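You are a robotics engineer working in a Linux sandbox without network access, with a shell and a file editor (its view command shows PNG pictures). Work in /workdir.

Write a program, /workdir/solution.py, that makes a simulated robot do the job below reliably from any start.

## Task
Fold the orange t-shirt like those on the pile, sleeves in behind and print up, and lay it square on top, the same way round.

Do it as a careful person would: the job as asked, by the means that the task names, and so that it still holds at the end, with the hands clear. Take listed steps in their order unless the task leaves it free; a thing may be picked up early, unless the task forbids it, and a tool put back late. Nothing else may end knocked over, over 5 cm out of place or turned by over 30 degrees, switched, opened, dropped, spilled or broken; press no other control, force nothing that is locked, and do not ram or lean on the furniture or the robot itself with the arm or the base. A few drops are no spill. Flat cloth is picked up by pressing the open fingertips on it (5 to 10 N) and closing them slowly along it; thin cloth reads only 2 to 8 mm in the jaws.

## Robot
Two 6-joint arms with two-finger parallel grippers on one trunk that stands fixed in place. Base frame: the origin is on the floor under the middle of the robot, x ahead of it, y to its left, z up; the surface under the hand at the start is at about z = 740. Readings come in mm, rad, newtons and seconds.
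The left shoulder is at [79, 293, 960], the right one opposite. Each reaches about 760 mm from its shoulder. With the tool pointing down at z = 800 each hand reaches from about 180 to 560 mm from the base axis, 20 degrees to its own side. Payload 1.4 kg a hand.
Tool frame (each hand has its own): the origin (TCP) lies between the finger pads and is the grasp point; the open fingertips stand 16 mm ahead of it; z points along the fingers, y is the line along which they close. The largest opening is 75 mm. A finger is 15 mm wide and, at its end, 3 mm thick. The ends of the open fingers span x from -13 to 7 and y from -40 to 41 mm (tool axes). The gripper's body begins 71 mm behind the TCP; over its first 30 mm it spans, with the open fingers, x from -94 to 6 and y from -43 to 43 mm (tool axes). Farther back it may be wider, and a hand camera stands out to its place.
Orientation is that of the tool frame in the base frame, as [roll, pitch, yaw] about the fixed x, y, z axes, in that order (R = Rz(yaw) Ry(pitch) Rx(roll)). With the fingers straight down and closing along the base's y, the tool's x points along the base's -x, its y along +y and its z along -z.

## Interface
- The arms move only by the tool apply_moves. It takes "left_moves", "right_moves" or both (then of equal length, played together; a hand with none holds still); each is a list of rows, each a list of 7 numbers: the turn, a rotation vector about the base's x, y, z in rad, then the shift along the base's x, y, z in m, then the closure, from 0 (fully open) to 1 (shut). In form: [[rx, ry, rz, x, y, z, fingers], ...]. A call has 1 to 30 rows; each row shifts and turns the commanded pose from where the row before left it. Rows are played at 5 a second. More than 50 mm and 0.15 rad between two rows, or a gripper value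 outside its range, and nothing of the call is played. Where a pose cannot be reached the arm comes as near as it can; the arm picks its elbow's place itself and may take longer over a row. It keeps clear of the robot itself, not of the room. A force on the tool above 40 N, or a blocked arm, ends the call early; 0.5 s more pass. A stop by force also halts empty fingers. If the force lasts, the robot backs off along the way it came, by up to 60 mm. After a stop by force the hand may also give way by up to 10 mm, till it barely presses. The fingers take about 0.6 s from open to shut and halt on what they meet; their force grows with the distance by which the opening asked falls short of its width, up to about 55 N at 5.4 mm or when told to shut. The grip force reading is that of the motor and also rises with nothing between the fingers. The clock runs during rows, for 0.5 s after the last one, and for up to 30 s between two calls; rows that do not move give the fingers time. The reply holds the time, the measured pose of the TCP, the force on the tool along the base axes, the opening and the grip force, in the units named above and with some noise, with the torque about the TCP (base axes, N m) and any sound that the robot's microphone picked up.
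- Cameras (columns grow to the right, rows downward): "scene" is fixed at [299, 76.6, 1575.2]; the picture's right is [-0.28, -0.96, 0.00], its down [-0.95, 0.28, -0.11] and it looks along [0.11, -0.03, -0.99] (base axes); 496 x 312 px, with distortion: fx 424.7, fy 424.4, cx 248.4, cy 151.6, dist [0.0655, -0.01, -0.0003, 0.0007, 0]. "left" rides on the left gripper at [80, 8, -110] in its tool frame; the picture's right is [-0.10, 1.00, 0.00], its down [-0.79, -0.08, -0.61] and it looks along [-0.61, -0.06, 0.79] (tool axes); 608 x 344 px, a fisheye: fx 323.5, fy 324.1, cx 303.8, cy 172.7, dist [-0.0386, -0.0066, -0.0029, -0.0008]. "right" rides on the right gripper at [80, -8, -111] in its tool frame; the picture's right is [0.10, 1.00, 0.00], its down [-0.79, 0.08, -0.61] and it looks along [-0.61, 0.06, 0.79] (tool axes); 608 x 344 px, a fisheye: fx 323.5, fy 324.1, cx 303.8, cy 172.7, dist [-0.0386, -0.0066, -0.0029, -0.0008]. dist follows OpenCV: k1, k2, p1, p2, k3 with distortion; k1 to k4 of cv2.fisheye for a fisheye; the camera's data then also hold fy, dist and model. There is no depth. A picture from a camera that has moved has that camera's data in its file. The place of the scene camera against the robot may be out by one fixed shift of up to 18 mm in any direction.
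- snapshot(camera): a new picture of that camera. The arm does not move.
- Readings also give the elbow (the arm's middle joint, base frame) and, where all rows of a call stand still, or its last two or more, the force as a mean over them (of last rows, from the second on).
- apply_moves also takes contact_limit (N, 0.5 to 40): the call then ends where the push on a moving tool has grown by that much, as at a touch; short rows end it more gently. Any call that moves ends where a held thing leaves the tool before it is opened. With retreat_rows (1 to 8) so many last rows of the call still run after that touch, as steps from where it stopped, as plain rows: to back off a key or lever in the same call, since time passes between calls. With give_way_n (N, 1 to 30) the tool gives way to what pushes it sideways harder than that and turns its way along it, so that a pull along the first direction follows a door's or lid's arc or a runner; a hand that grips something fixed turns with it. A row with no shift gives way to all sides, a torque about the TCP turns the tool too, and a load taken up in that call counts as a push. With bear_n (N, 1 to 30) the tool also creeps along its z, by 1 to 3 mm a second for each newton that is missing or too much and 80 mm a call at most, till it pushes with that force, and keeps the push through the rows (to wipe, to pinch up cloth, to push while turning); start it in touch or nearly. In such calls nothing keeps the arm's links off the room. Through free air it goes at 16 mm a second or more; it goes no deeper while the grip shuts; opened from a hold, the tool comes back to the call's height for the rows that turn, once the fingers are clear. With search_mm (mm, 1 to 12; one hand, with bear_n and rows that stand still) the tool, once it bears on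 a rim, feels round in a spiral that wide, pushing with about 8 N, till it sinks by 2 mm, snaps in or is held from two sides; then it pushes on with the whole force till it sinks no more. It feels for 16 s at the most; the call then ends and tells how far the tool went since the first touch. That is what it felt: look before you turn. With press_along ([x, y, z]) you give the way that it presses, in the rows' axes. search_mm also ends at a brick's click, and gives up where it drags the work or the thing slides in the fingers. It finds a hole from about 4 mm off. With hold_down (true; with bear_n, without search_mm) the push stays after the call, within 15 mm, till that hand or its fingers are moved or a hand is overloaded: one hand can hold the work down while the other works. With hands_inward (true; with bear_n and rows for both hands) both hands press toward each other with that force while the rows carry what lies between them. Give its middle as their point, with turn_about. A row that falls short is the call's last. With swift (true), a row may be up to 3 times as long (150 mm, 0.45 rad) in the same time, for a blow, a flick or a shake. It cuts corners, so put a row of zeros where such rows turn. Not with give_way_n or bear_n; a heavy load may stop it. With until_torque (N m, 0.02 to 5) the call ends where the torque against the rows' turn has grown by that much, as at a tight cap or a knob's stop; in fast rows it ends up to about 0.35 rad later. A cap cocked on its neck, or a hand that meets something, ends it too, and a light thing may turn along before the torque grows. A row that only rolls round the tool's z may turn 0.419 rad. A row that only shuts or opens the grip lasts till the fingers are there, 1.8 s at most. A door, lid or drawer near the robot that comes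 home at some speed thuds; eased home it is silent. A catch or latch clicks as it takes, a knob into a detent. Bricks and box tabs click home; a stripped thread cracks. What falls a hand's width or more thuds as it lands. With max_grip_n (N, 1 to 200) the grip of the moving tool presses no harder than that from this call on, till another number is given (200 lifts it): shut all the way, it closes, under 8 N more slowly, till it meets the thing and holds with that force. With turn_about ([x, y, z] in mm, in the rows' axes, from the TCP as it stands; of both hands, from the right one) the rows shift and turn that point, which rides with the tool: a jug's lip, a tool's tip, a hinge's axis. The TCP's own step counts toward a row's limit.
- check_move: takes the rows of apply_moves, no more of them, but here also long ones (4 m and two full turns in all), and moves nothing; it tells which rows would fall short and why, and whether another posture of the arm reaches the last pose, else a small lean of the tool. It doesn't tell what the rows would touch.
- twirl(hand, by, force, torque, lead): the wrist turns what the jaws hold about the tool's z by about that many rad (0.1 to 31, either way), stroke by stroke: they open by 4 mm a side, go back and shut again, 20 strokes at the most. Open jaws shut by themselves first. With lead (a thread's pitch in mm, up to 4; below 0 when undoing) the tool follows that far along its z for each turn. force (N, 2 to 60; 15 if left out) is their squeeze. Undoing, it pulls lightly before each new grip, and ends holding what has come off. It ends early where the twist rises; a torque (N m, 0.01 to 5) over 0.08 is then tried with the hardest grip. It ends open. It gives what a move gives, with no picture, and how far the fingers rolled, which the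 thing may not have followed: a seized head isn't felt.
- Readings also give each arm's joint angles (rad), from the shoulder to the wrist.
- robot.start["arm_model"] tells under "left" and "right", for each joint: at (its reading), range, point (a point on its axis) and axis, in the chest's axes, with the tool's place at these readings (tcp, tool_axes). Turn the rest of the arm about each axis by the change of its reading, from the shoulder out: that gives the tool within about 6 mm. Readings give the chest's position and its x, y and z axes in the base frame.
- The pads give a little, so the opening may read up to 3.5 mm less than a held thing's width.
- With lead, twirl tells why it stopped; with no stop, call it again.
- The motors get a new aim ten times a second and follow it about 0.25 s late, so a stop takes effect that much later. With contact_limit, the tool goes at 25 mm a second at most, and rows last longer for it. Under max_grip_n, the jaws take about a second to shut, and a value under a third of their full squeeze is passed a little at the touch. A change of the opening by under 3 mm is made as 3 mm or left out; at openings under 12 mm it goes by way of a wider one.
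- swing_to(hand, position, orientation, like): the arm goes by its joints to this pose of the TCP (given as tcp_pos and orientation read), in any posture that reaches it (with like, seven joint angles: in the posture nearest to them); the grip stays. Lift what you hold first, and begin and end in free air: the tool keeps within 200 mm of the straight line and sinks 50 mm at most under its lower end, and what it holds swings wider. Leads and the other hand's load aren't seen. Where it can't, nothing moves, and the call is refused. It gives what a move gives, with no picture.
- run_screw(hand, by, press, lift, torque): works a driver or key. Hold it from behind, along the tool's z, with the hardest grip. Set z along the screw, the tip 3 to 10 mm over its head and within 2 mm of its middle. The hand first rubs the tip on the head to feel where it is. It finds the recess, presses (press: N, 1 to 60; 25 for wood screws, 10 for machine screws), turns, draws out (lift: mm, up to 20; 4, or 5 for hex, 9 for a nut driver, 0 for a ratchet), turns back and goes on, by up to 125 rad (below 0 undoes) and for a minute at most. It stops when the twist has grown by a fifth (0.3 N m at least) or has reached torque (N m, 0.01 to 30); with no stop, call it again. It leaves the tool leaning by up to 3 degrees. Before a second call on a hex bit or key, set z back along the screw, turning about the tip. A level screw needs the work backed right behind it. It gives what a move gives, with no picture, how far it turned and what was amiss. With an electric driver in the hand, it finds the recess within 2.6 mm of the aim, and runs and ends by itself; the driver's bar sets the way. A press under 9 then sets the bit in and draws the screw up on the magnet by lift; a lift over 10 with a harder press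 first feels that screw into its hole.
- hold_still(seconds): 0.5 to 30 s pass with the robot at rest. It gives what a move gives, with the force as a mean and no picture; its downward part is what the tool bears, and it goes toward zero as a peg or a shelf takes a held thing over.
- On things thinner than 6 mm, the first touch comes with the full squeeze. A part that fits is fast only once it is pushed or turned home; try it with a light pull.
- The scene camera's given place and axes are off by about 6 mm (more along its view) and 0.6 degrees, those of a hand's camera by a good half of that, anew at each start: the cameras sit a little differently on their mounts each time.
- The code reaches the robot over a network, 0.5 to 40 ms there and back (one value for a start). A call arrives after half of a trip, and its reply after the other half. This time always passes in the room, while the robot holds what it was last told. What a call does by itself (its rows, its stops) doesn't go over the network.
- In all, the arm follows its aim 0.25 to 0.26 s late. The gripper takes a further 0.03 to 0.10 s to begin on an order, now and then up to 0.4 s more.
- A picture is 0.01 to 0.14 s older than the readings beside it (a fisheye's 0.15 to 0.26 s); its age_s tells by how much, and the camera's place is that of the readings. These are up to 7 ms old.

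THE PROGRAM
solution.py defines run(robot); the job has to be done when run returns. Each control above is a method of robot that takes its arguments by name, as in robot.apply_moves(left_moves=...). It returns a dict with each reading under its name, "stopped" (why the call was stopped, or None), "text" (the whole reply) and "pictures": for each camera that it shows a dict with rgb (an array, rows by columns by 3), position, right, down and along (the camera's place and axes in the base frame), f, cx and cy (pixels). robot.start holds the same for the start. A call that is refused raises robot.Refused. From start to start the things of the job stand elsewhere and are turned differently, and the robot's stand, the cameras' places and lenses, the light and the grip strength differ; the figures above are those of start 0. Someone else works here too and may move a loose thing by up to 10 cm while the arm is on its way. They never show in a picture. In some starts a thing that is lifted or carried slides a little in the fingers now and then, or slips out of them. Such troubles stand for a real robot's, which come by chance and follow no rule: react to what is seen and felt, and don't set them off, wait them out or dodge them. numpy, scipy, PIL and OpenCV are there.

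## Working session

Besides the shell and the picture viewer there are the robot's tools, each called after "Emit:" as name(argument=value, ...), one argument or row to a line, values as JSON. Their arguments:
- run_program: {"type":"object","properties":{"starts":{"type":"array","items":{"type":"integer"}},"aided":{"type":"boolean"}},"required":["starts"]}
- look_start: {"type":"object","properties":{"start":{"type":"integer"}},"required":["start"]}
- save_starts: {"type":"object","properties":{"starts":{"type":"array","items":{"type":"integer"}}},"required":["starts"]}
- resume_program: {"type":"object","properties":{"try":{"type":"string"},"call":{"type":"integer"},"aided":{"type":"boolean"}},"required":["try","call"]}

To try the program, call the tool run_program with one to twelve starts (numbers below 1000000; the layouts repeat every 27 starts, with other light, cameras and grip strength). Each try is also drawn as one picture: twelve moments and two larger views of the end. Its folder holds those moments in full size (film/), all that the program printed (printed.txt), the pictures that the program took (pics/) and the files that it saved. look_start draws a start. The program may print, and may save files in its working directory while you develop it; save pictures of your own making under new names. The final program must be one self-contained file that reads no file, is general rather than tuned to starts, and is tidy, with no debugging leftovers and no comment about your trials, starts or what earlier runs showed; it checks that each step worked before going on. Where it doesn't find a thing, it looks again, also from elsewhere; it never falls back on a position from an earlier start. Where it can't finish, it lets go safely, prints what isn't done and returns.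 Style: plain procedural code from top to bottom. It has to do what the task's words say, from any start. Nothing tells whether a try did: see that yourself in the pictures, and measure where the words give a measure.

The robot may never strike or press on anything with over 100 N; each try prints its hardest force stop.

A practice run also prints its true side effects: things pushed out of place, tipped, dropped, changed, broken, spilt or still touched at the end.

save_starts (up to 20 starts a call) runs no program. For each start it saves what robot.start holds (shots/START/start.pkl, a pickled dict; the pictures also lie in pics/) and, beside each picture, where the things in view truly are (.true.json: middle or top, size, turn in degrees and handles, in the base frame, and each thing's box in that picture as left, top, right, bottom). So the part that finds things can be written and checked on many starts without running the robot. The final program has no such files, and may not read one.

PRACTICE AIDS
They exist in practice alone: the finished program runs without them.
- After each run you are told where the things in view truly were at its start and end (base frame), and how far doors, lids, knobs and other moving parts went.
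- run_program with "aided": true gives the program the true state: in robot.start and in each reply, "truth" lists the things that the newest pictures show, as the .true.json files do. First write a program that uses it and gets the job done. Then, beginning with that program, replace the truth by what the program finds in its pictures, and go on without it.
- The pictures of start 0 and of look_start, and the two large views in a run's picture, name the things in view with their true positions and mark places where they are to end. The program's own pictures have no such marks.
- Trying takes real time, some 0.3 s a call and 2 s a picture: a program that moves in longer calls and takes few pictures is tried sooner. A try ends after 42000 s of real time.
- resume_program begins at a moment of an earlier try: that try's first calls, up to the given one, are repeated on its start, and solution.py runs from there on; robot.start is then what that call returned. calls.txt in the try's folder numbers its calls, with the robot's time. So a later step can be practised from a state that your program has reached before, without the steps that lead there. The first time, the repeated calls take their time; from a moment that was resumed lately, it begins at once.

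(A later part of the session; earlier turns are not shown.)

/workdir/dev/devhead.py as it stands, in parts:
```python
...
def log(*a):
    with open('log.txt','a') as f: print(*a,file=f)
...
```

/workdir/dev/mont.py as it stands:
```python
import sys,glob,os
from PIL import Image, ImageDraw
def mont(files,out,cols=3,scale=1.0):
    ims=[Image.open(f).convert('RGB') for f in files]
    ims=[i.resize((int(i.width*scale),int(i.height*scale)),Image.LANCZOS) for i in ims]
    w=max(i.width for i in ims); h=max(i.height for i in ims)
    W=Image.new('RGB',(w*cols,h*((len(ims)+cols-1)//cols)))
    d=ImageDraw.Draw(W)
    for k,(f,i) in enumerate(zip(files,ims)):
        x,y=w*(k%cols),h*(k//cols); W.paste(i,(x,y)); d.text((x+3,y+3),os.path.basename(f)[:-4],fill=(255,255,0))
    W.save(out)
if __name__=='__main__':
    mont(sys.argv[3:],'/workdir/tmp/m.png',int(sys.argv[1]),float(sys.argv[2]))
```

Emit:
run_program(
  starts=[1,3,4,6,8,9,12,13,0,11],
  aided=true,
)

```text
start 1: the program ran to its end; ended at 110 s after 105 calls; force stops 0; side effects: none; picture: runs/008_start1/film.png
truly, at the start (base frame, mm): orange t-shirt middle [456.0, -15.0, 742.0], its own corners (two of the hem, then the upper outer ends) [[227.0, -185.0, 742.0], [222.0, 148.0, 742.0], [567.0, 239.0, 743.0], [574.0, -266.0, 743.0]], the middle of its top edge [659.0, -12.0, 742.0], 100% lying open; folded orange t-shirt middle [452.0, -388.0, 771.0], turned -83.0 degrees; folded orange t-shirt middle [464.0, -379.0, 750.0], turned -86.0 degrees
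truly, at the end (base frame, mm): orange t-shirt middle [449.0, -12.0, 748.0], its own corners (two of the hem, then the upper outer ends) [[236.0, -36.0, 758.0], [227.0, 59.0, 748.0], [567.0, -41.0, 776.0], [563.0, -25.0, 751.0]], the middle of its top edge [646.0, -10.0, 742.0], 53% lying open; folded orange t-shirt middle [452.0, -388.0, 771.0], turned -83.0 degrees; folded orange t-shirt middle [464.0, -379.0, 750.0], turned -86.0 degrees

start 3: the program ran to its end; ended at 112 s after 105 calls; force stops 0; side effects: none; picture: runs/008_start3/film.png
truly, at the start (base frame, mm): orange t-shirt middle [475.0, -42.0, 742.0], its own corners (two of the hem, then the upper outer ends) [[223.0, -175.0, 742.0], [268.0, 155.0, 742.0], [623.0, 193.0, 743.0], [554.0, -307.0, 743.0]], the middle of its top edge [676.0, -69.0, 742.0], 100% lying open; folded orange t-shirt middle [448.0, -455.0, 771.0], turned -102.0 degrees; folded orange t-shirt middle [458.0, -456.0, 750.0], turned -105.0 degrees
truly, at the end (base frame, mm): orange t-shirt middle [476.0, -33.0, 748.0], its own corners (two of the hem, then the upper outer ends) [[253.0, -68.0, 746.0], [262.0, 73.0, 755.0], [559.0, -54.0, 772.0], [586.0, -1.0, 764.0]], the middle of its top edge [670.0, -84.0, 742.0], 54% lying open; folded orange t-shirt middle [448.0, -455.0, 771.0], turned -102.0 degrees; folded orange t-shirt middle [458.0, -456.0, 750.0], turned -105.0 degrees

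start 4: the program ran to its end; ended at 74 s after 67 calls; force stops 0; side effects: none; picture: runs/008_start4/film.png
truly, at the start (base frame, mm): orange t-shirt middle [440.0, 63.0, 742.0], its own corners (two of the hem, then the upper outer ends) [[203.0, -96.0, 742.0], [214.0, 237.0, 742.0], [563.0, 312.0, 743.0], [547.0, -193.0, 743.0]], the middle of its top edge [643.0, 57.0, 742.0], 100% lying open; folded orange t-shirt middle [333.0, -307.0, 771.0], turned -114.0 degrees; folded orange t-shirt middle [342.0, -303.0, 750.0], turned -117.0 degrees
truly, at the end (base frame, mm): orange t-shirt middle [438.0, 59.0, 742.0], its own corners (two of the hem, then the upper outer ends) [[206.0, -101.0, 742.0], [214.0, 232.0, 742.0], [559.0, 308.0, 742.0], [543.0, -197.0, 742.0]], the middle of its top edge [639.0, 53.0, 742.0], 100% lying open; folded orange t-shirt middle [333.0, -307.0, 771.0], turned -114.0 degrees; folded orange t-shirt middle [342.0, -303.0, 750.0], turned -117.0 degrees

start 6: the program ran to its end; ended at 76 s after 67 calls; force stops 0; side effects: none; picture: runs/008_start6/film.png
truly, at the start (base frame, mm): orange t-shirt middle [473.0, 43.0, 742.0], its own corners (two of the hem, then the upper outer ends) [[268.0, -156.0, 742.0], [220.0, 174.0, 742.0], [550.0, 309.0, 743.0], [624.0, -190.0, 743.0]], the middle of its top edge [674.0, 73.0, 742.0], 100% lying open; folded orange t-shirt middle [395.0, -462.0, 771.0], turned -58.0 degrees; folded orange t-shirt middle [401.0, -457.0, 750.0], turned -61.0 degrees
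truly, at the end (base frame, mm): orange t-shirt middle [473.0, 49.0, 749.0], its own corners (two of the hem, then the upper outer ends) [[262.0, -38.0, 746.0], [260.0, 184.0, 751.0], [531.0, 119.0, 761.0], [518.0, -2.0, 773.0]], the middle of its top edge [669.0, 71.0, 742.0], 57% lying open; folded orange t-shirt middle [395.0, -462.0, 771.0], turned -58.0 degrees; folded orange t-shirt middle [401.0, -457.0, 750.0], turned -61.0 degrees

start 8: the program ran to its end; ended at 76 s after 67 calls; force stops 0; side effects: none; picture: runs/008_start8/film.png
truly, at the start (base frame, mm): orange t-shirt middle [449.0, 44.0, 742.0], its own corners (two of the hem, then the upper outer ends) [[194.0, -84.0, 742.0], [246.0, 245.0, 742.0], [602.0, 276.0, 743.0], [523.0, -223.0, 743.0]], the middle of its top edge [649.0, 13.0, 742.0], 100% lying open; folded orange t-shirt middle [354.0, -437.0, 771.0], turned -69.0 degrees
truly, at the end (base frame, mm): orange t-shirt middle [458.0, 54.0, 749.0], its own corners (two of the hem, then the upper outer ends) [[275.0, -82.0, 742.0], [245.0, 154.0, 747.0], [550.0, 83.0, 778.0], [559.0, 28.0, 756.0]], the middle of its top edge [647.0, 9.0, 742.0], 53% lying open; folded orange t-shirt middle [354.0, -437.0, 771.0], turned -69.0 degrees; folded orange t-shirt middle [362.0, -428.0, 750.0], turned -72.0 degrees

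start 9: the program ran to its end; ended at 113 s after 105 calls; force stops 0; side effects: none; picture: runs/008_start9/film.png
truly, at the start (base frame, mm): orange t-shirt middle [486.0, 3.0, 742.0], its own corners (two of the hem, then the upper outer ends) [[311.0, -223.0, 742.0], [217.0, 97.0, 742.0], [524.0, 277.0, 743.0], [668.0, -207.0, 743.0]], the middle of its top edge [680.0, 60.0, 742.0], 100% lying open; folded orange t-shirt middle [433.0, -415.0, 771.0], turned -73.0 degrees; folded orange t-shirt middle [442.0, -404.0, 750.0], turned -76.0 degrees
truly, at the end (base frame, mm): orange t-shirt middle [480.0, 7.0, 747.0], its own corners (two of the hem, then the upper outer ends) [[291.0, -129.0, 747.0], [235.0, 20.0, 748.0], [549.0, 76.0, 765.0], [540.0, 16.0, 761.0]], the middle of its top edge [675.0, 55.0, 742.0], 57% lying open; folded orange t-shirt middle [433.0, -415.0, 771.0], turned -73.0 degrees; folded orange t-shirt middle [442.0, -404.0, 750.0], turned -76.0 degrees

start 12: the program ran to its end; ended at 93 s after 86 calls; force stops 0; side effects: none; picture: runs/008_start12/film.png
truly, at the start (base frame, mm): orange t-shirt middle [496.0, 42.0, 742.0], its own corners (two of the hem, then the upper outer ends) [[235.0, -74.0, 742.0], [303.0, 252.0, 742.0], [660.0, 266.0, 743.0], [557.0, -229.0, 743.0]], the middle of its top edge [695.0, 1.0, 742.0], 100% lying open; folded orange t-shirt middle [501.0, -375.0, 771.0], turned -96.0 degrees; folded orange t-shirt middle [511.0, -378.0, 750.0], turned -99.0 degrees
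truly, at the end (base frame, mm): orange t-shirt middle [485.0, 49.0, 746.0], its own corners (two of the hem, then the upper outer ends) [[294.0, -65.0, 742.0], [357.0, 224.0, 742.0], [590.0, 248.0, 741.0], [499.0, -172.0, 741.0]], the middle of its top edge [684.0, 7.0, 742.0], 77% lying open; folded orange t-shirt middle [501.0, -375.0, 771.0], turned -96.0 degrees; folded orange t-shirt middle [511.0, -378.0, 750.0], turned -99.0 degrees

start 13: the program ran to its end; ended at 110 s after 105 calls; force stops 0; side effects: none; picture: runs/008_start13/film.png
truly, at the start (base frame, mm): orange t-shirt middle [438.0, -129.0, 742.0], its own corners (two of the hem, then the upper outer ends) [[251.0, -344.0, 742.0], [175.0, -19.0, 742.0], [492.0, 143.0, 743.0], [607.0, -348.0, 743.0]], the middle of its top edge [635.0, -82.0, 742.0], 100% lying open; folded orange t-shirt middle [382.0, -509.0, 771.0], turned -82.0 degrees; folded orange t-shirt middle [394.0, -499.0, 750.0], turned -85.0 degrees
truly, at the end (base frame, mm): orange t-shirt middle [438.0, -128.0, 749.0], its own corners (two of the hem, then the upper outer ends) [[236.0, -243.0, 746.0], [220.0, -20.0, 744.0], [499.0, -109.0, 787.0], [490.0, -116.0, 762.0]], the middle of its top edge [630.0, -87.0, 742.0], 56% lying open; folded orange t-shirt middle [382.0, -509.0, 771.0], turned -82.0 degrees; folded orange t-shirt middle [394.0, -499.0, 750.0], turned -85.0 degrees

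start 0: the program ran to its end; ended at 115 s after 105 calls; force stops 0; side effects: none; picture: runs/008_start0/film.png
truly, at the start (base frame, mm): orange t-shirt middle [529.0, -1.0, 742.0], its own corners (two of the hem, then the upper outer ends) [[313.0, -188.0, 742.0], [284.0, 144.0, 742.0], [621.0, 260.0, 743.0], [666.0, -243.0, 743.0]], the middle of its top edge [731.0, 17.0, 742.0], 100% lying open
truly, at the end (base frame, mm): orange t-shirt middle [528.0, -19.0, 747.0], its own corners (two of the hem, then the upper outer ends) [[313.0, -23.0, 749.0], [315.0, 39.0, 755.0], [653.0, -44.0, 763.0], [606.0, -214.0, 742.0]], the middle of its top edge [722.0, 19.0, 742.0], 59% lying open; folded orange t-shirt middle [452.0, -438.0, 771.0], turned -90.0 degrees; folded orange t-shirt middle [462.0, -435.0, 750.0], turned -93.0 degrees

start 11: the program ran to its end; ended at 117 s after 105 calls; force stops 0; side effects: none; picture: runs/008_start11/film.png
truly, at the start (base frame, mm): orange t-shirt middle [453.0, 130.0, 742.0], its own corners (two of the hem, then the upper outer ends) [[197.0, 4.0, 742.0], [252.0, 333.0, 742.0], [608.0, 360.0, 743.0], [524.0, -138.0, 743.0]], the middle of its top edge [653.0, 96.0, 742.0], 100% lying open; folded orange t-shirt middle [461.0, -357.0, 771.0], turned -104.0 degrees; folded orange t-shirt middle [470.0, -357.0, 750.0], turned -107.0 degrees
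truly, at the end (base frame, mm): orange t-shirt middle [453.0, 140.0, 750.0], its own corners (two of the hem, then the upper outer ends) [[266.0, 37.0, 742.0], [245.0, 241.0, 747.0], [513.0, 132.0, 780.0], [516.0, 123.0, 765.0]], the middle of its top edge [645.0, 92.0, 742.0], 52% lying open; folded orange t-shirt middle [461.0, -357.0, 771.0], turned -104.0 degrees; folded orange t-shirt middle [470.0, -357.0, 750.0], turned -107.0 degrees
```

```bash
cd /workdir/dev; cat > steps.py <<'EOF'
import sys,glob,os
from PIL import Image, ImageDraw
run=sys.argv[1]; sc=float(sys.argv[2]); pats=sys.argv[3].split(','); sts=sys.argv[4:]
rows=[]
for st in sts:
    fs=[]
    for p in pats: fs+=sorted(glob.glob(f'/workdir/runs/{run}_start{st}/{p}.png'))
    rows.append((st,[(os.path.basename(f)[:-4],Image.open(f).convert('RGB')) for f in fs]))
w=int(max(i.width for _,r in rows for _,i in r)*sc); h=int(max(i.height for _,r in rows for _,i in r)*sc)
n=max(len(r) for _,r in rows); per=max(1,1900//(w*n))
W=Image.new('RGB',(w*n*min(per,len(rows)),h*((len(rows)+per-1)//per))); d=ImageDraw.Draw(W)
for k,(st,r) in enumerate(rows):
    for j,(nm,i) in enumerate(r):
        x,y=w*(n*(k%per)+j),h*(k//per); W.paste(i.resize((int(i.width*sc),int(i.height*sc)),Image.LANCZOS),(x,y)); d.text((x+3,y+3),f'{st} {nm}',fill=(255,255,0))
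W.save('/workdir/tmp/m.png')
EOF
python3 steps.py 008 0.4 'step*' 1 3 9 13 0 11 6 8; cut -c1-170 ../runs/008_start1/log.txt | head -60
```

```text
 c3 park t=2/7 |l [277 438 930] e=[-3 -2  0] re=0 tilt=0 op=74.9 |r [ 277 -437  930] e=[-3  3  0] re=1 tilt=1 op=74.9
coarse [236.7 -14.2   0.8] 0.71105295
 c5 survey t=4/11 |l [293 200 900] e=[-1  4  0] re=1 tilt=0 op=74.9 |r [ 297 -228  899] e=[-2 -4 -1] re=1 tilt=1 op=74.9
 c9 survey t=9/20 |l [468 168 892] e=[ 4 -1  2] re=1 tilt=1 op=74.9 |r [ 473 -192  892] e=[ 4 -1  2] re=1 tilt=1 op=74.9
 c13 survey t=13/29 |l [529 268 816] e=[-4 -2  1] re=2 tilt=4 op=74.9 |r [ 539 -285  815] e=[-1  5  0] re=2 tilt=5 op=74.9
 c17 survey t=17/37 |l [293 179 811] e=[ 3  3 -4] re=1 tilt=1 op=74.9 |r [ 295 -208  810] e=[ 5 -4 -5] re=1 tilt=1 op=74.9
survey [230.3 -16.5   0.7] 0.9877529286474973 {'scene': array([-4. , -4.5, -9.3,  0.2, -0.2,  0.1]), 'left': array([-0.2, -0.4, -0.8,  0.1,  0.3,  0.2, -0.7, -0.3,  0.4, 
KEEP survey call 20
 c21 park t=23/53 |l [280 437 930] e=[ 0 -3  0] re=1 tilt=0 op=74.9 |r [ 276 -436  932] e=[-4  4  2] re=0 tilt=0 op=74.9
([{'u': 45}, {'u': 322}], [{'u': 100}, {'u': 322}])
FOLD -1 {'u': 45}
 c22 scoop t=25/58 |r [ 276 -190  826] e=[-2 -6  1] re=1 tilt=15 op=45.1
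 c23 scoop t=26/59 |r [ 284 -182  791] e=[6 1 1] re=1 tilt=14 op=45.1
 c24 scoop t=27/61 |r [ 277 -182  775] e=[0 2 1] re=0 tilt=15 op=45.1
   offset right 0.15595946090099289
 c26 scoop t=27/64 |r [ 276 -182  752] e=[-1  1  0] re=0 tilt=15 op=45.1
 c27 scoop t=29/83 |r [ 277 -182  743] e=[ 0  0 -9] re=0 tilt=15 op=44.8
   at touch right 1.2275753559118094
 c29 scoop t=31/121 |r [ 271 -165  744] e=[-6 -5  0] re=2 tilt=17 op=2.2
   held right 18.075584616420603
 c31 fold1 t=32/138 |r [ 272 -163  750] e=[  1   2 -17] re=1 tilt=16 op=2.2
 c32 fold1 t=33/169 |r [ 274 -117  800] e=[ 4 -3  3] re=1 tilt=14 op=2.2
 c35 fold1 t=35/196 |r [269 -63 765] e=[-1  0  4] re=1 tilt=15 op=2.2
 c37 fold1 t=36/215 |r [269 -54 765] e=[ 1  1 -1] re=1 tilt=15 op=34.9
 c38 fold1 t=37/223 |r [266 -34 811] e=[-3 -1 -8] re=1 tilt=16 op=34.9
 c39 park t=40/228 |r [ 279 -435  935] e=[-1  5  5] re=1 tilt=1 op=74.9
{'name': 'orange t-shirt', 'centre': [444.0, -12.0, 744.0], 'corners': [[215.0, 141.0, 742.0], [224.0, -108.0, 746.0], [660.0, -78.0, 742.0], [552.0, 239.0, 743.0]], 'top
FOLD -1 {'u': 322}
 c41 scoop t=42/233 |r [ 557 -261  829] e=[ 1 -2  4] re=1 tilt=9 op=44.8
 c42 scoop t=43/234 |r [ 556 -260  789] e=[ 0  0 -1] re=0 tilt=7 op=44.8
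 c43 scoop t=44/237 |r [ 562 -259  780] e=[6 1 6] re=1 tilt=8 op=44.8
   offset right -34.33022365956753
 c45 scoop t=45/243 |r [ 554 -226  752] e=[-1 -1  0] re=0 tilt=7 op=44.8
 c46 scoop t=46/269 |r [ 554 -225  744] e=[ 1  1 -9] re=0 tilt=7 op=44.8
   at touch right -2.6354313151461124
 c48 scoop t=48/308 |r [ 556 -212  743] e=[ 2 -8  0] re=1 tilt=7 op=1.9
   held right 12.48694836491565
 c50 fold1 t=49/325 |r [ 552 -210  747] e=[ -4   2 -20] re=1 tilt=7 op=1.9
 c51 fold1 t=51/364 |r [ 550 -108  824] e=[ -5   3 -11] re=2 tilt=16 op=1.9
 c54 fold1 t=53/402 |r [559  -7 776] e=[ 6  2 15] re=2 tilt=28 op=1.9
 c56 fold1 t=54/426 |r [558   1 775] e=[-1  0 -1] re=0 tilt=28 op=35.2
 c57 fold1 t=55/446 |r [554  19 812] e=[ -4  -2 -18] re=2 tilt=31 op=35.2
 c58 park t=59/458 |r [ 282 -435  940] e=[ 2  5 10] re=2 tilt=2 op=74.9
{'name': 'orange t-shirt', 'centre': [447.0, 9.0, 745.0], 'corners': [[215.0, 141.0, 742.0], [224.0, -109.0, 745.0], [658.0, -78.0, 742.0], [563.0, 231.0, 742.0]], 'top_z
 c60 overview t=62/465 |r [399 -56 964] e=[-1 -1  4] re=1 tilt=6 op=74.9
 c63 park t=66/472 |r [ 277 -437  927] e=[-3  3 -3] re=1 tilt=1 op=74.9
FOLD 1 {'u': 100}
 c64 scoop t=68/476 |l [326 154 824] e=[-2  1 -1] re=1 tilt=1 op=45.1
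 c65 scoop t=69/477 |l [334 148 794] e=[ 6 -4  4] re=1 tilt=1 op=45.1
 c66 scoop t=70/479 |l [326 153 774] e=[-2  1  0] re=0 tilt=0 op=45.1
   offset left -6.481340580428278
 c68 scoop t=70/484 |l [325 148 752] e=[-3  2  0] re=1 tilt=1 op=45.1
 c69 scoop t=72/514 |l [327 146 745] e=[ 1 -2 -7] re=0 tilt=1 op=44.8
   at touch left -2.0989557717679017
 c71 scoop t=74/550 |l [327 131 745] e=[0 6 0] re=1 tilt=1 op=0.0
   held left 14.465479854483027
 c73 fold1 t=75/563 |l [322 130 751] e=[ -5  -1 -18] re=1 tilt=2 op=0.0
 c74 fold1 t=76/569 |l [335  80 806] e=[ 8 -3 10] re=2 tilt=2 op=0.0
 c77 fold1 t=78/573 |l [323  36 763] e=[-5  2  0] re=1 tilt=1 op=0.0
 c79 fold1 t=79/577 |l [326  25 762] e=[ 3 -3  0] re=1 tilt=0 op=34.6
```

View /workdir/tmp/m.png

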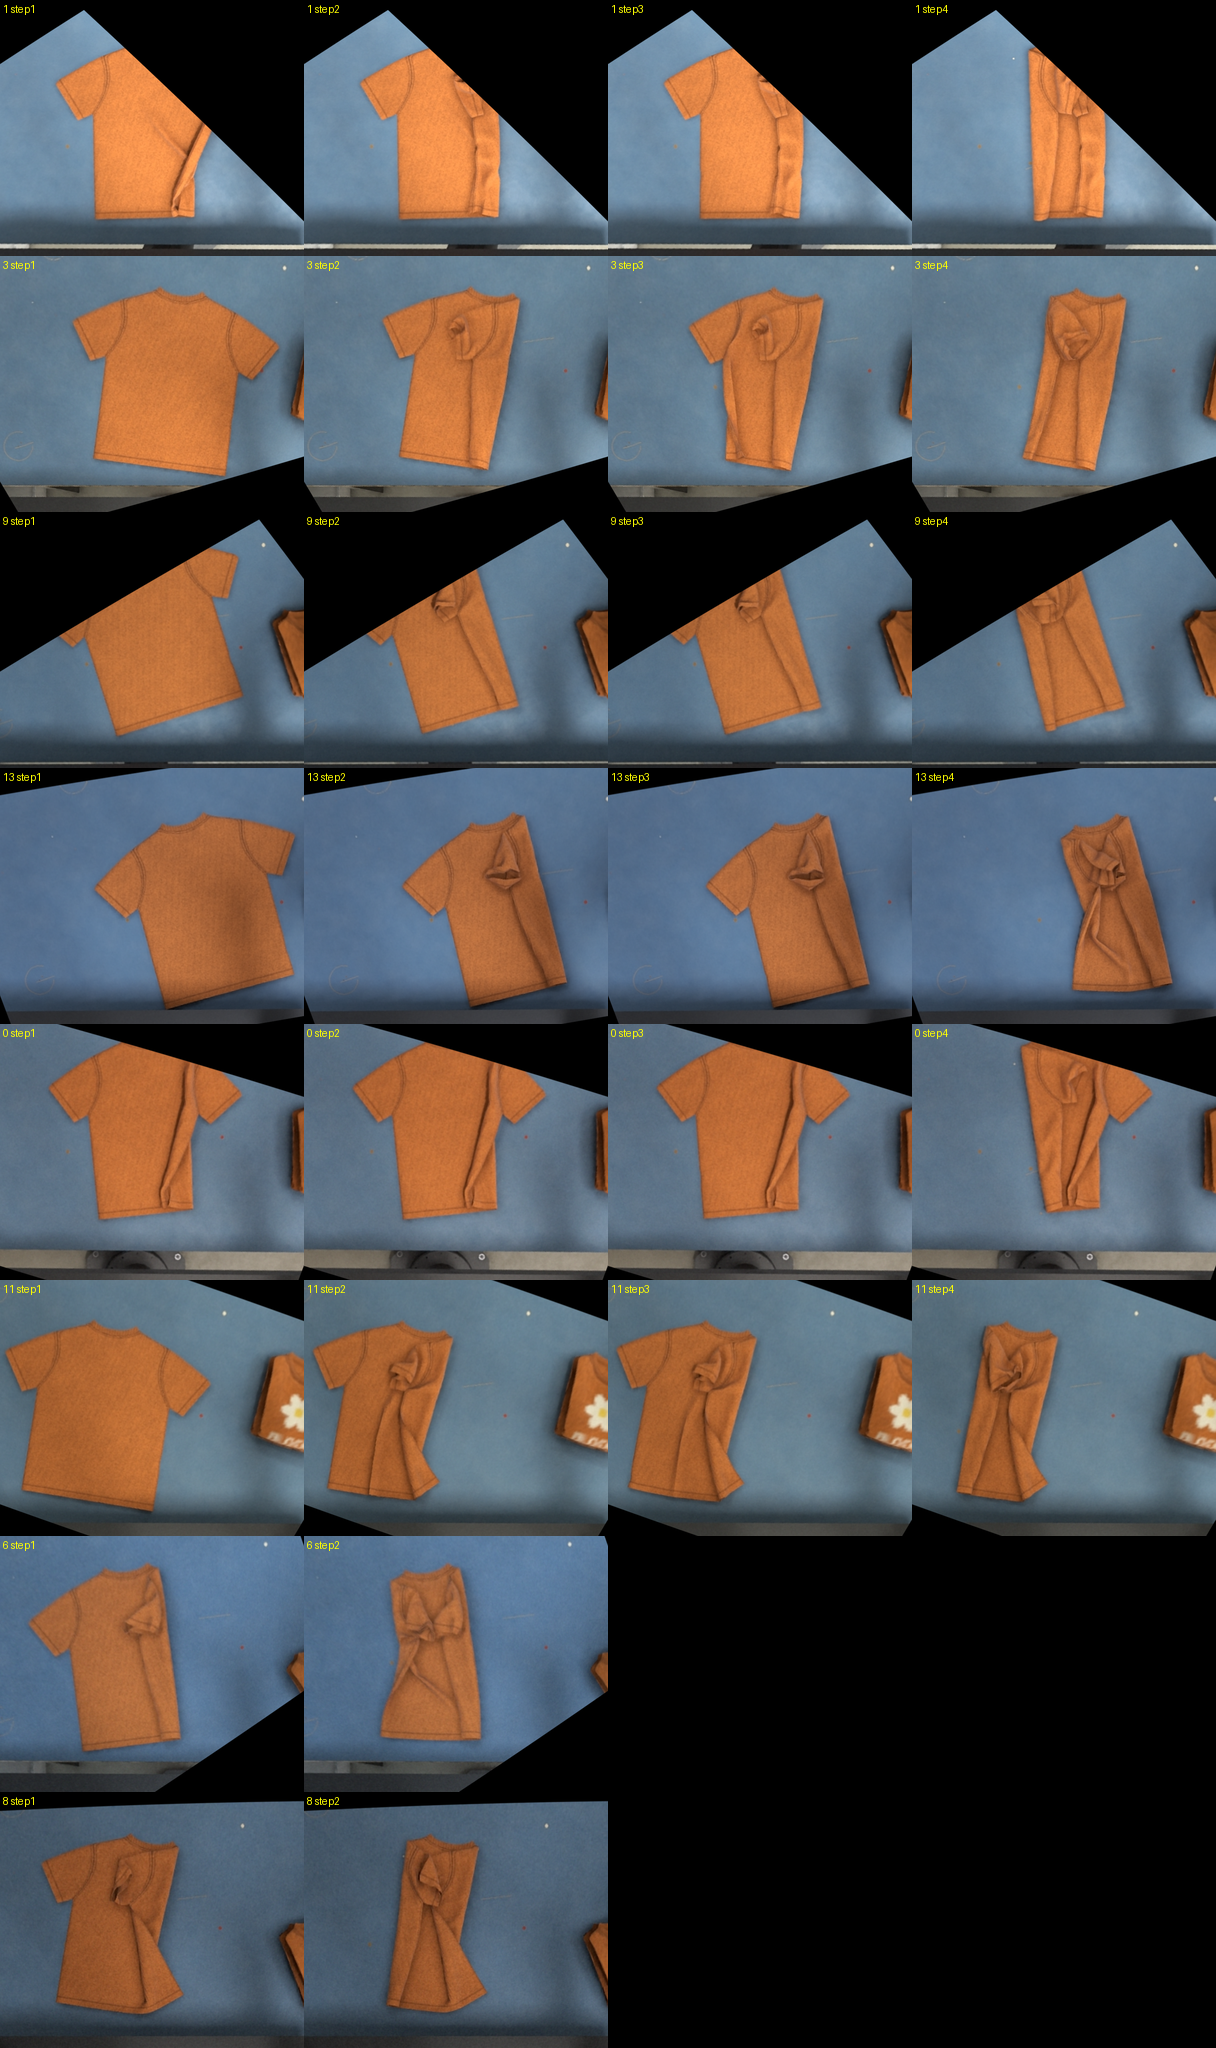

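```bash
cd /workdir/dev; cat > gr.py <<'EOF'
import sys,glob,re
for d in sorted(glob.glob(f'/workdir/runs/{sys.argv[1]}_start*')):
    L=open(d+'/log.txt').read().split('\n')
    for i,l in enumerate(L):
        if l.startswith('FOLD'): tag=l
        if 'at touch' in l:
            j=max(k for k in range(i) if 'offset' in L[k]); f=lambda s:s if s=='None' else '%.0f'%float(s)
            h=[k for k in range(i,len(L)) if 'held' in L[k]][0]
            print(d.split('_')[-1],tag[5:],'off',f(L[j].split()[-1]),'touch',f(l.split()[-1]),re.search(r'\[.*?\]',L[i-1]).group(0),'|',L[h-1].split('|')[0].split()[0],L[h-1].split('|')[1][2:],'held',f(L[h].split()[-1]))
EOF
python3 gr.py 008; grep -h '!!' ../runs/008*/log.txt | cut -c1-150| sort | uniq -c | sort -rn | head
```

```text
start0 -1 {'u': 70, 'over': 20} off 0 touch 1 [ 384 -182  737] | c29 [ 382 -167  737] e=[ 0 -7  0] re=1 tilt=1 op=4.8 held 15
start0 -1 {'u': 322} off None touch None [ 641 -243  739] | c48 [ 640 -225  739] e=[ 1 -3  0] re=1 tilt=26 op=0.0 held 17
start0 1 {'u': 100, 'over': 10} off -12 touch -3 [384 143 748] | c71 [386 127 748] e=[0 6 0] re=1 tilt=1 op=1.8 held 14
start0 1 {'u': 322, 'bias': 15} off 3 touch -3 [606 251 752] | c90 [612 237 752] e=[4 8 0] re=2 tilt=18 op=1.5 held 17
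start1 -1 {'u': 45} off 0 touch 1 [ 277 -182  743] | c29 [ 271 -165  744] e=[-6 -5  0] re=2 tilt=17 op=2.2 held 18
start1 -1 {'u': 322} off -34 touch -3 [ 554 -225  744] | c48 [ 556 -212  743] e=[ 2 -8  0] re=1 tilt=7 op=1.9 held 12
start1 1 {'u': 100} off -6 touch -2 [327 146 745] | c71 [327 131 745] e=[0 6 0] re=1 tilt=1 op=0.0 held 14
start1 1 {'u': 322} off -2 touch -0 [550 231 746] | c90 [552 216 746] e=[2 6 0] re=1 tilt=5 op=1.6 held 17
start11 -1 {'u': 120, 'over': 15, 'tilt': 30} off -0 touch 1 [310 -13 740] | c29 [313   2 740] e=[-1 -7  0] re=1 tilt=1 op=0.2 held 16
start11 -1 {'u': 300} off 3 touch 3 [ 475 -112  739] | c48 [477 -97 738] e=[-1 -6 -1] re=1 tilt=0 op=1.6 held 18
start11 1 {'u': 25, 'over': 10} off -13 touch -2 [271 320 750] | c71 [266 304 750] e=[-1  5 -1] re=1 tilt=16 op=0.0 held 15
start11 1 {'u': 300} off -11 touch -3 [555 340 751] | c90 [555 328 751] e=[4 9 0] re=2 tilt=10 op=1.6 held 11
start12 -1 {'u': 170} off -3 touch 1 [ 408 -106  743] | c29 [411 -90 743] e=[-2 -5  0] re=1 tilt=1 op=3.2 held 17
start12 -1 {'u': 322} off None touch None [ 541 -218  742] | c48 [ 543 -206  742] e=[ -2 -10   0] re=2 tilt=5 op=0.0 held 12
start12 1 {'u': 150, 'height': 1.0, 'tilt': 40} off -11 touch -1 [453 213 739] | c71 [450 201 739] e=[2 9 0] re=1 tilt=1 op=1.7 held 11
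start13 -1 {'u': 70} off -1 touch -2 [ 317 -329  745] | c29 [ 314 -316  744] e=[ 3 -8  0] re=2 tilt=2 op=0.0 held 12
start13 -1 {'u': 300, 'height': 0.5} off 0 touch 2 [ 561 -339  746] | c48 [ 560 -328  746] e=[ 4 -9  0] re=1 tilt=6 op=1.6 held 11
start13 1 {'u': 70} off -11 touch -4 [235 -14 745] | c71 [237 -33 744] e=[-3  2  0] re=1 tilt=17 op=0.0 held 17
start13 1 {'u': 300, 'height': 1.0} off -8 touch -1 [445 108 742] | c90 [450  91 741] e=[ 0  4 -1] re=0 tilt=0 op=1.8 held 17
start3 -1 {'u': 140} off -1 touch 0 [ 357 -193  743] | c29 [ 359 -178  743] e=[-1 -6  0] re=1 tilt=1 op=0.5 held 15
start3 -1 {'u': 322} off 5 touch 5 [ 526 -302  743] | c48 [ 528 -289  743] e=[-1 -9  0] re=1 tilt=1 op=2.2 held 14
start3 1 {'u': 45, 'tilt': 40} off -14 touch -3 [304 136 748] | c71 [303 121 748] e=[2 6 0] re=1 tilt=1 op=1.8 held 15
start3 1 {'u': 300} off -16 touch -2 [571 164 750] | c90 [574 148 750] e=[5 6 0] re=1 tilt=12 op=1.4 held 16
start4 -1 {'u': 200} off -3 touch 1 [402 -99 740] | c29 [401 -85 740] e=[-1 -7  0] re=0 tilt=1 op=0.0 held 15
start4 1 {'u': 200, 'height': 1.0} off -10 touch -2 [412 221 743] | c52 [411 206 742] e=[0 6 0] re=1 tilt=1 op=0.0 held 14
start6 -1 {'u': 270} off -3 touch 2 [ 549 -167  743] | c29 [ 551 -151  742] e=[ 5 -5  0] re=1 tilt=13 op=1.4 held 14
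start6 1 {'u': 270, 'height': 1.0, 'bias': 15} off -8 touch -4 [487 255 749] | c52 [489 240 749] e=[-1  6  0] re=1 tilt=1 op=1.9 held 15
start8 -1 {'u': 322, 'height': 1.0} off 2 touch 1 [ 492 -210  742] | c29 [ 495 -198  741] e=[-1 -9  0] re=1 tilt=1 op=2.3 held 14
start8 1 {'u': 300, 'height': 0.5, 'bias': 15} off -20 touch 2 [543 249 746] | c52 [542 235 745] e=[ 2  7 -1] re=1 tilt=1 op=2.0 held 14
start9 -1 {'u': 100, 'tilt': 40} off -2 touch -2 [ 401 -192  737] | c29 [ 396 -176  736] e=[ 1 -5  0] re=1 tilt=1 op=0.0 held 15
start9 -1 {'u': 300} off -2 touch 3 [ 612 -200  737] | c48 [ 613 -187  737] e=[ 7 -7  0] re=2 tilt=18 op=2.0 held 11
start9 1 {'u': 70, 'over': 10} off -12 touch -5 [277 108 741] | c71 [279  89 741] e=[-4  1  0] re=1 tilt=17 op=0.0 held 16
start9 1 {'u': 280} off -9 touch -3 [465 224 740] | c90 [470 208 739] e=[-1  5  0] re=0 tilt=0 op=2.0 held 17
      1    !! right hand OOR: row 6 (row 6: joint 4 at its end (1 is at the shoulder); short by 5.0 mm and 0.052 rad)
      1    !! right hand OOR: row 3 (row 3: joint 4 at its end (1 is at the shoulder); short by 5.0 mm and 0.0 rad)
```

```bash
cd /workdir/dev; python3 mont.py 4 0.7 ../runs/008_start1/pics/0{28,30,70,72}*.png ../runs/008_start3/pics/0{28,30,47,49}*.png ../runs/008_start13/pics/0{28,30,47,49}*.png ../runs/008_start0/pics/0{28,30,47,49}*.png
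```

```text
Traceback (most recent call last):
  File "/workdir/dev/mont.py", line 13, in <module>
    mont(sys.argv[3:],'/workdir/tmp/m.png',int(sys.argv[1]),float(sys.argv[2]))
    ~~~~^^^^^^^^^^^^^^^^^^^^^^^^^^^^^^^^^^^^^^^^^^^^^^^^^^^^^^^^^^^^^^^^^^^^^^^
  File "/workdir/dev/mont.py", line 4, in mont
    ims=[Image.open(f).convert('RGB') for f in files]
         ~~~~~~~~~~^^^
FileNotFoundError: [Errno 2] No such file or directory: '../runs/008_start1/pics/030*.png'
```

View /workdir/tmp/m.png

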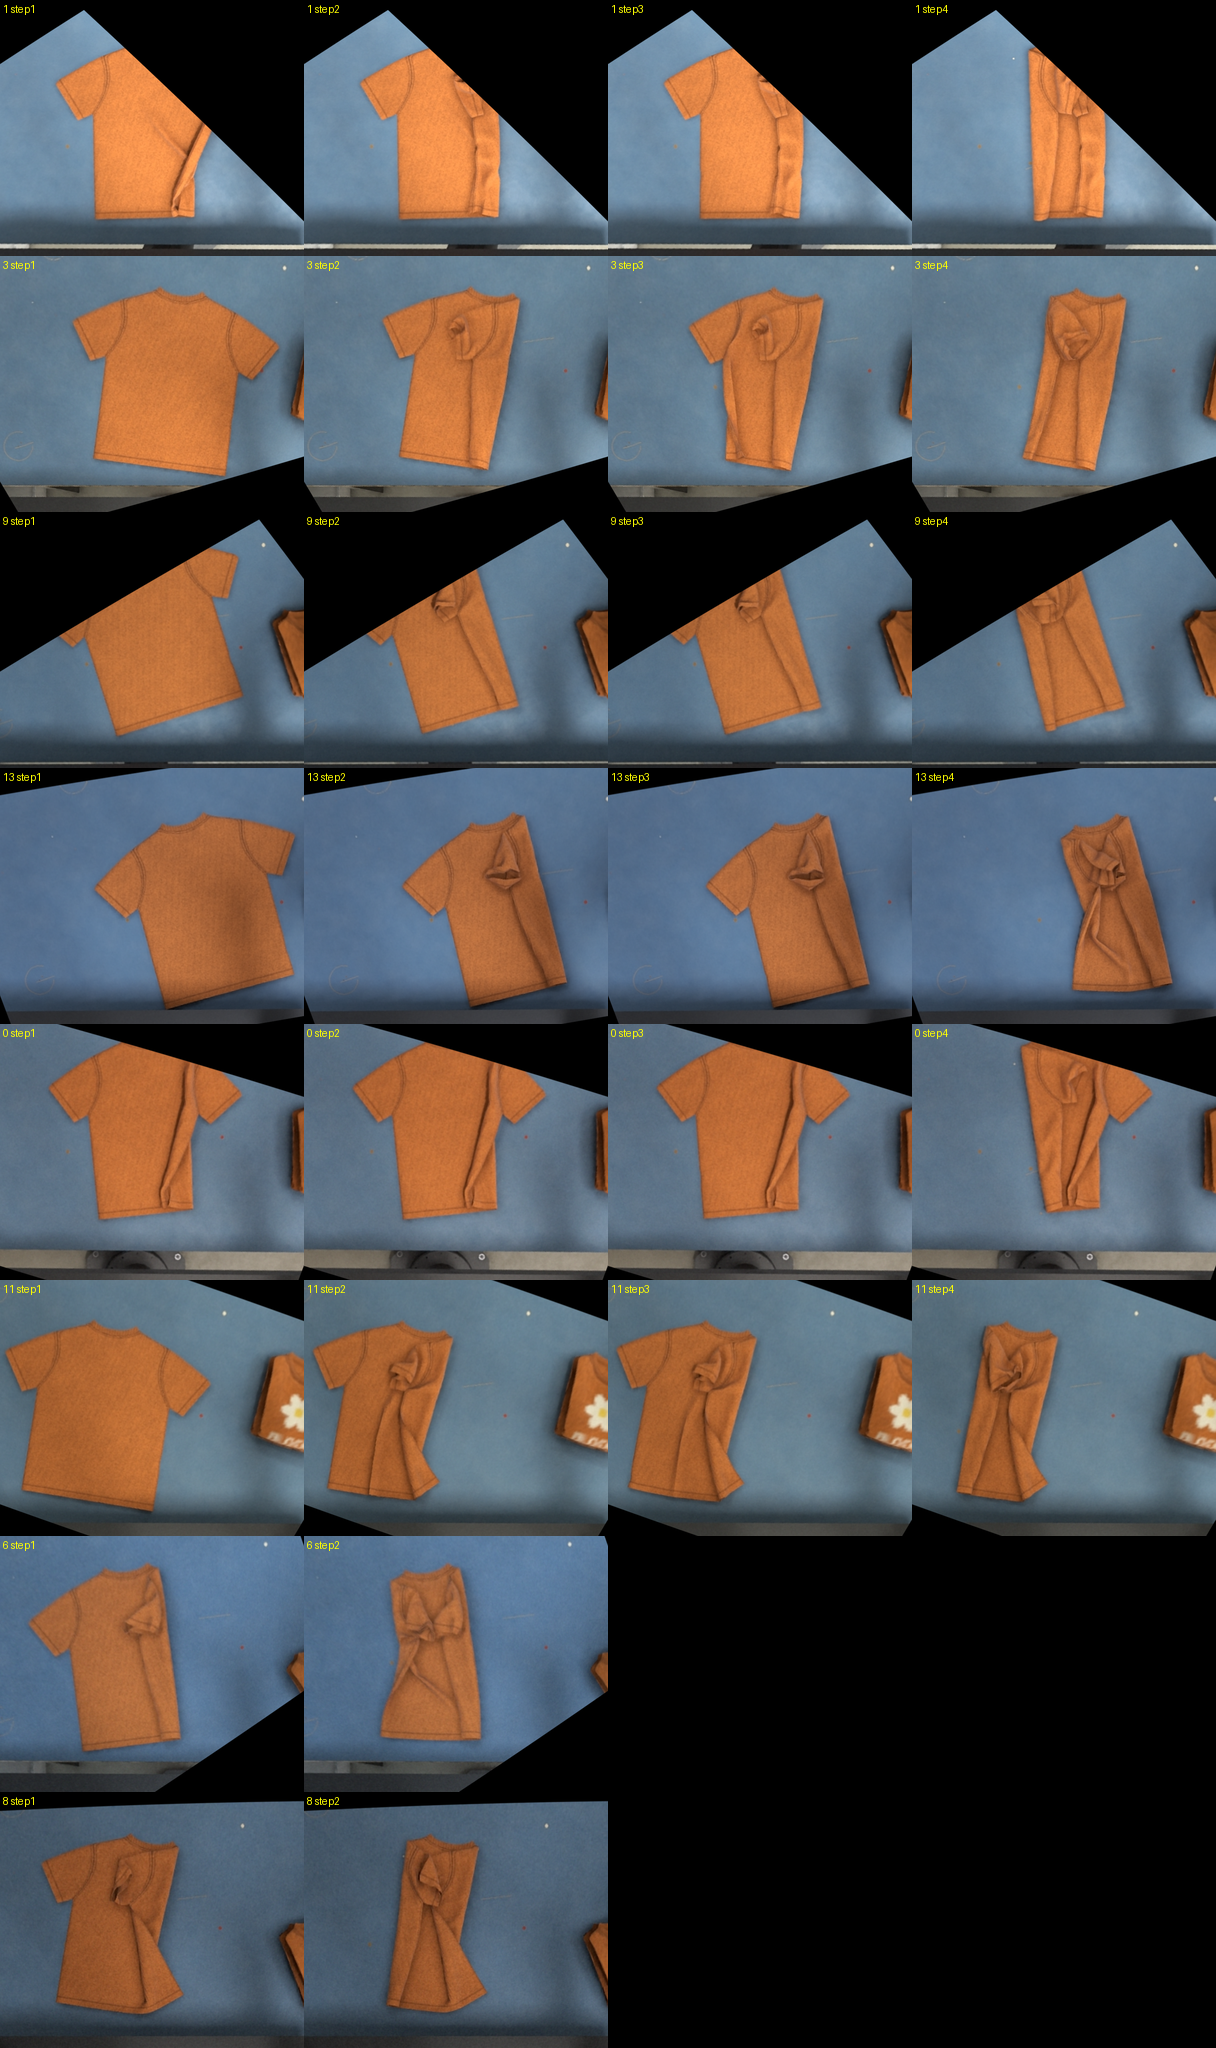

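```bash
cd /workdir/dev; ls ../runs/008_start1/pics/*.png | xargs -n1 basename | tr '\n' ' '; sed -n 20,32p ../runs/008_start1/calls.txt; cat > crop.py <<'EOF'
import sys,glob,os
from PIL import Image, ImageDraw
# crop.py cols scale run:start:n,n,n ...
cols=int(sys.argv[1]); sc=float(sys.argv[2]); ims=[]
box=(204,70,404,230) if sc>=1 else None
for a in sys.argv[3:]:
    run,st,ns=a.split(':')
    for n in ns.split(','):
        f=glob.glob(f'/workdir/runs/{run}_start{st}/pics/{int(n):03d}_*.png')
        if not f: print('missing',a,n); continue
        i=Image.open(f[0]).convert('RGB'); i=i.crop(box) if box else i; ims.append((f'{st}:{os.path.basename(f[0])[:-4]}',i.resize((int(i.width*sc),int(i.height*sc)),Image.LANCZOS)))
w=max(i.width for _,i in ims); h=max(i.height for _,i in ims); W=Image.new('RGB',(w*cols,h*((len(ims)+cols-1)//cols))); d=ImageDraw.Draw(W)
for k,(n,i) in enumerate(ims): W.paste(i,(w*(k%cols),h*(k//cols))); d.text((w*(k%cols)+3,h*(k//cols)+3),n,fill=(255,255,0))
W.save('/workdir/tmp/m.png')
EOF
```

```text
000_left.png 000_right.png 000_scene.png 001_left.png 002_right.png 004_scene.png 007_left.png 008_right.png 012_left.png 013_right.png 016_left.png 017_right.png 021_left.png 022_right.png 028_right.png 032_right.png 034_right.png 037_right.png 038_scene.png 040_right.png 045_scene.png 049_right.png 053_right.png 055_right.png 058_right.png 059_scene.png 061_right.png 066_scene.png 069_right.png 075_left.png 079_left.png 081_left.png 084_left.png 085_scene.png 087_left.png 092_scene.png 096_left.png 100_left.png 102_left.png 106_left.png 107_scene.png 109_left.png 114_scene.png 117_right.png 20 18.0 s snapshot
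21 23.3 s apply_moves
22 25.3 s apply_moves
23 26.0 s apply_moves
24 26.7 s apply_moves
25 26.7 s snapshot
26 27.4 s apply_moves
27 29.1 s apply_moves
28 29.1 s snapshot
29 30.9 s apply_moves
30 30.9 s snapshot
31 31.6 s apply_moves
32 33.2 s apply_moves
```

```bash
cd /workdir/dev; python3 - <<'EOF'
s=open('crop.py').read()
s=s.replace("f=glob.glob(f'/workdir/runs/{run}_start{st}/pics/{int(n):03d}_*.png')","""D=glob.glob(f'/workdir/runs/{run}_start{st}*')[0]; calls=[int(l.split()[0]) for l in open(D+'/calls.txt') if 'snapshot' in l]; pics=[p for p in sorted(glob.glob(D+'/pics/*.png')) if '/000_' not in p]
        calls=calls[len(calls)-len(pics):]; f=[pics[calls.index(int(n))]] if int(n) in calls else []""").replace("{os.path.basename(f[0])[:-4]}","c{n}")
open('crop.py','w').write(s)
EOF
python3 crop.py 6 1.4 008:1:28,30,70,72 008:3:28,30,47,49 008:13:28,30,47,49 008:0:28,30,70,72 008:12:28,30 008:4:28,30 008:9:28,30 008:3:70,72
```

```text
(no output)
```

View /workdir/tmp/m.png

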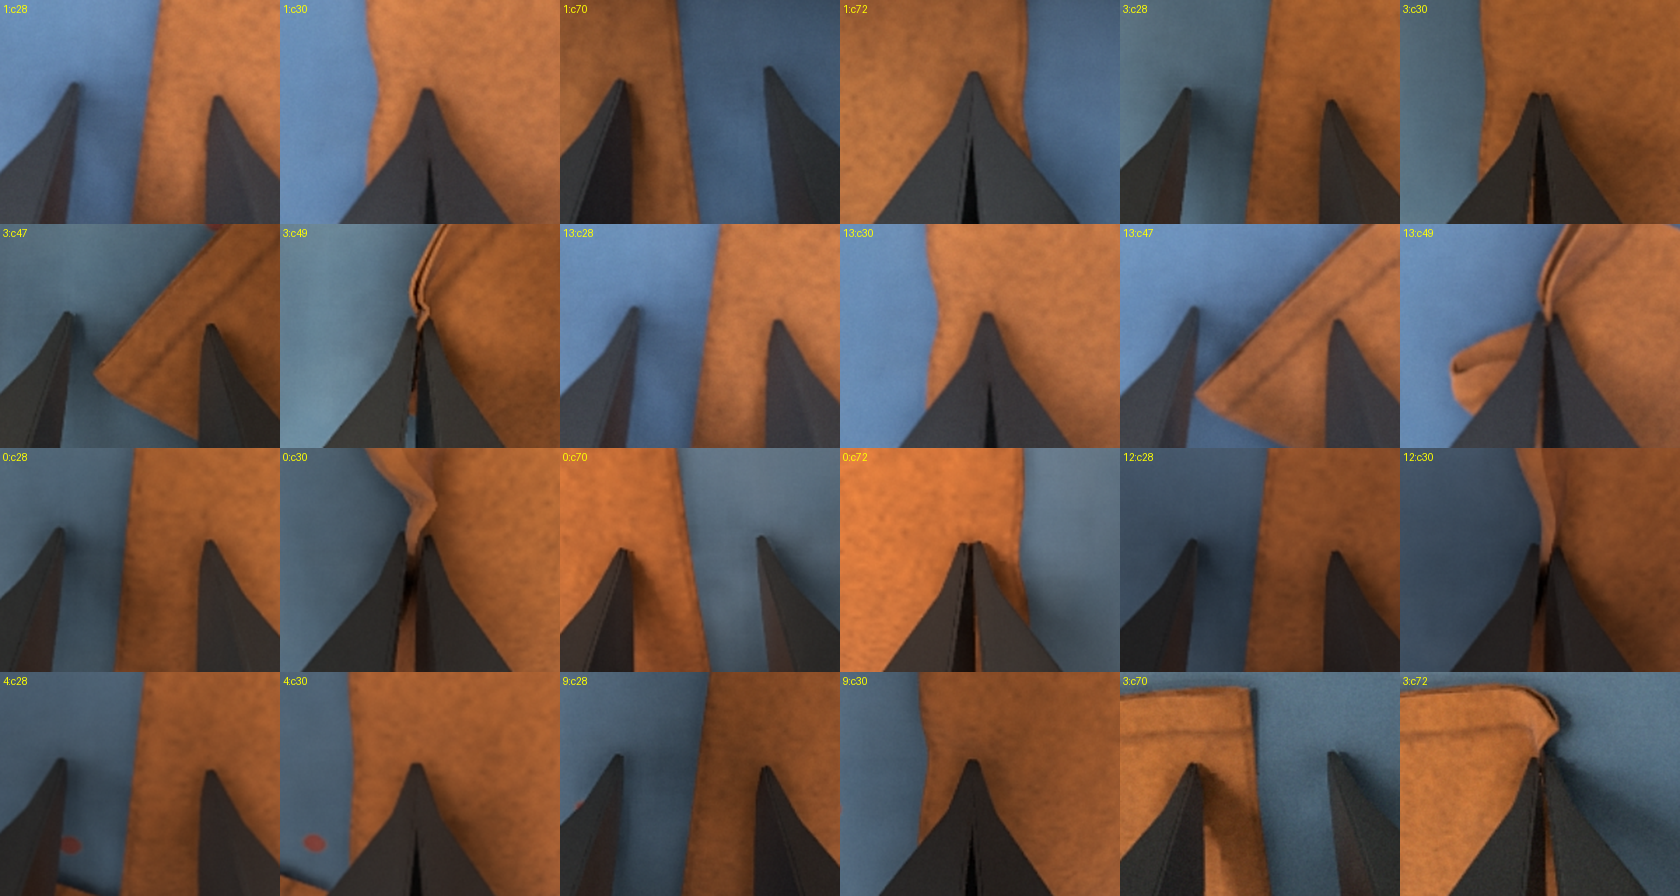

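```bash
cd /workdir/dev; python3 crop.py 4 0.62 008:3:52,53,55,61 008:8:33,34,36,42 008:13:52,53,55,61; python3 - <<'EOF'
from PIL import Image
a=Image.open('/workdir/tmp/m.png'); ims=[Image.open(f'/workdir/runs/008_start{s}/side1.png').crop((230,0,530,600)).resize((250,500)) for s in (1,3,8,9)]
W=Image.new('RGB',(a.width,a.height+500)); W.paste(a,(0,0))
for k,i in enumerate(ims): W.paste(i,(250*k,a.height))
W.save('/workdir/tmp/m.png')
EOF
```

```text
missing 008:3:52,53,55,61 61
missing 008:8:33,34,36,42 42
missing 008:13:52,53,55,61 61
```

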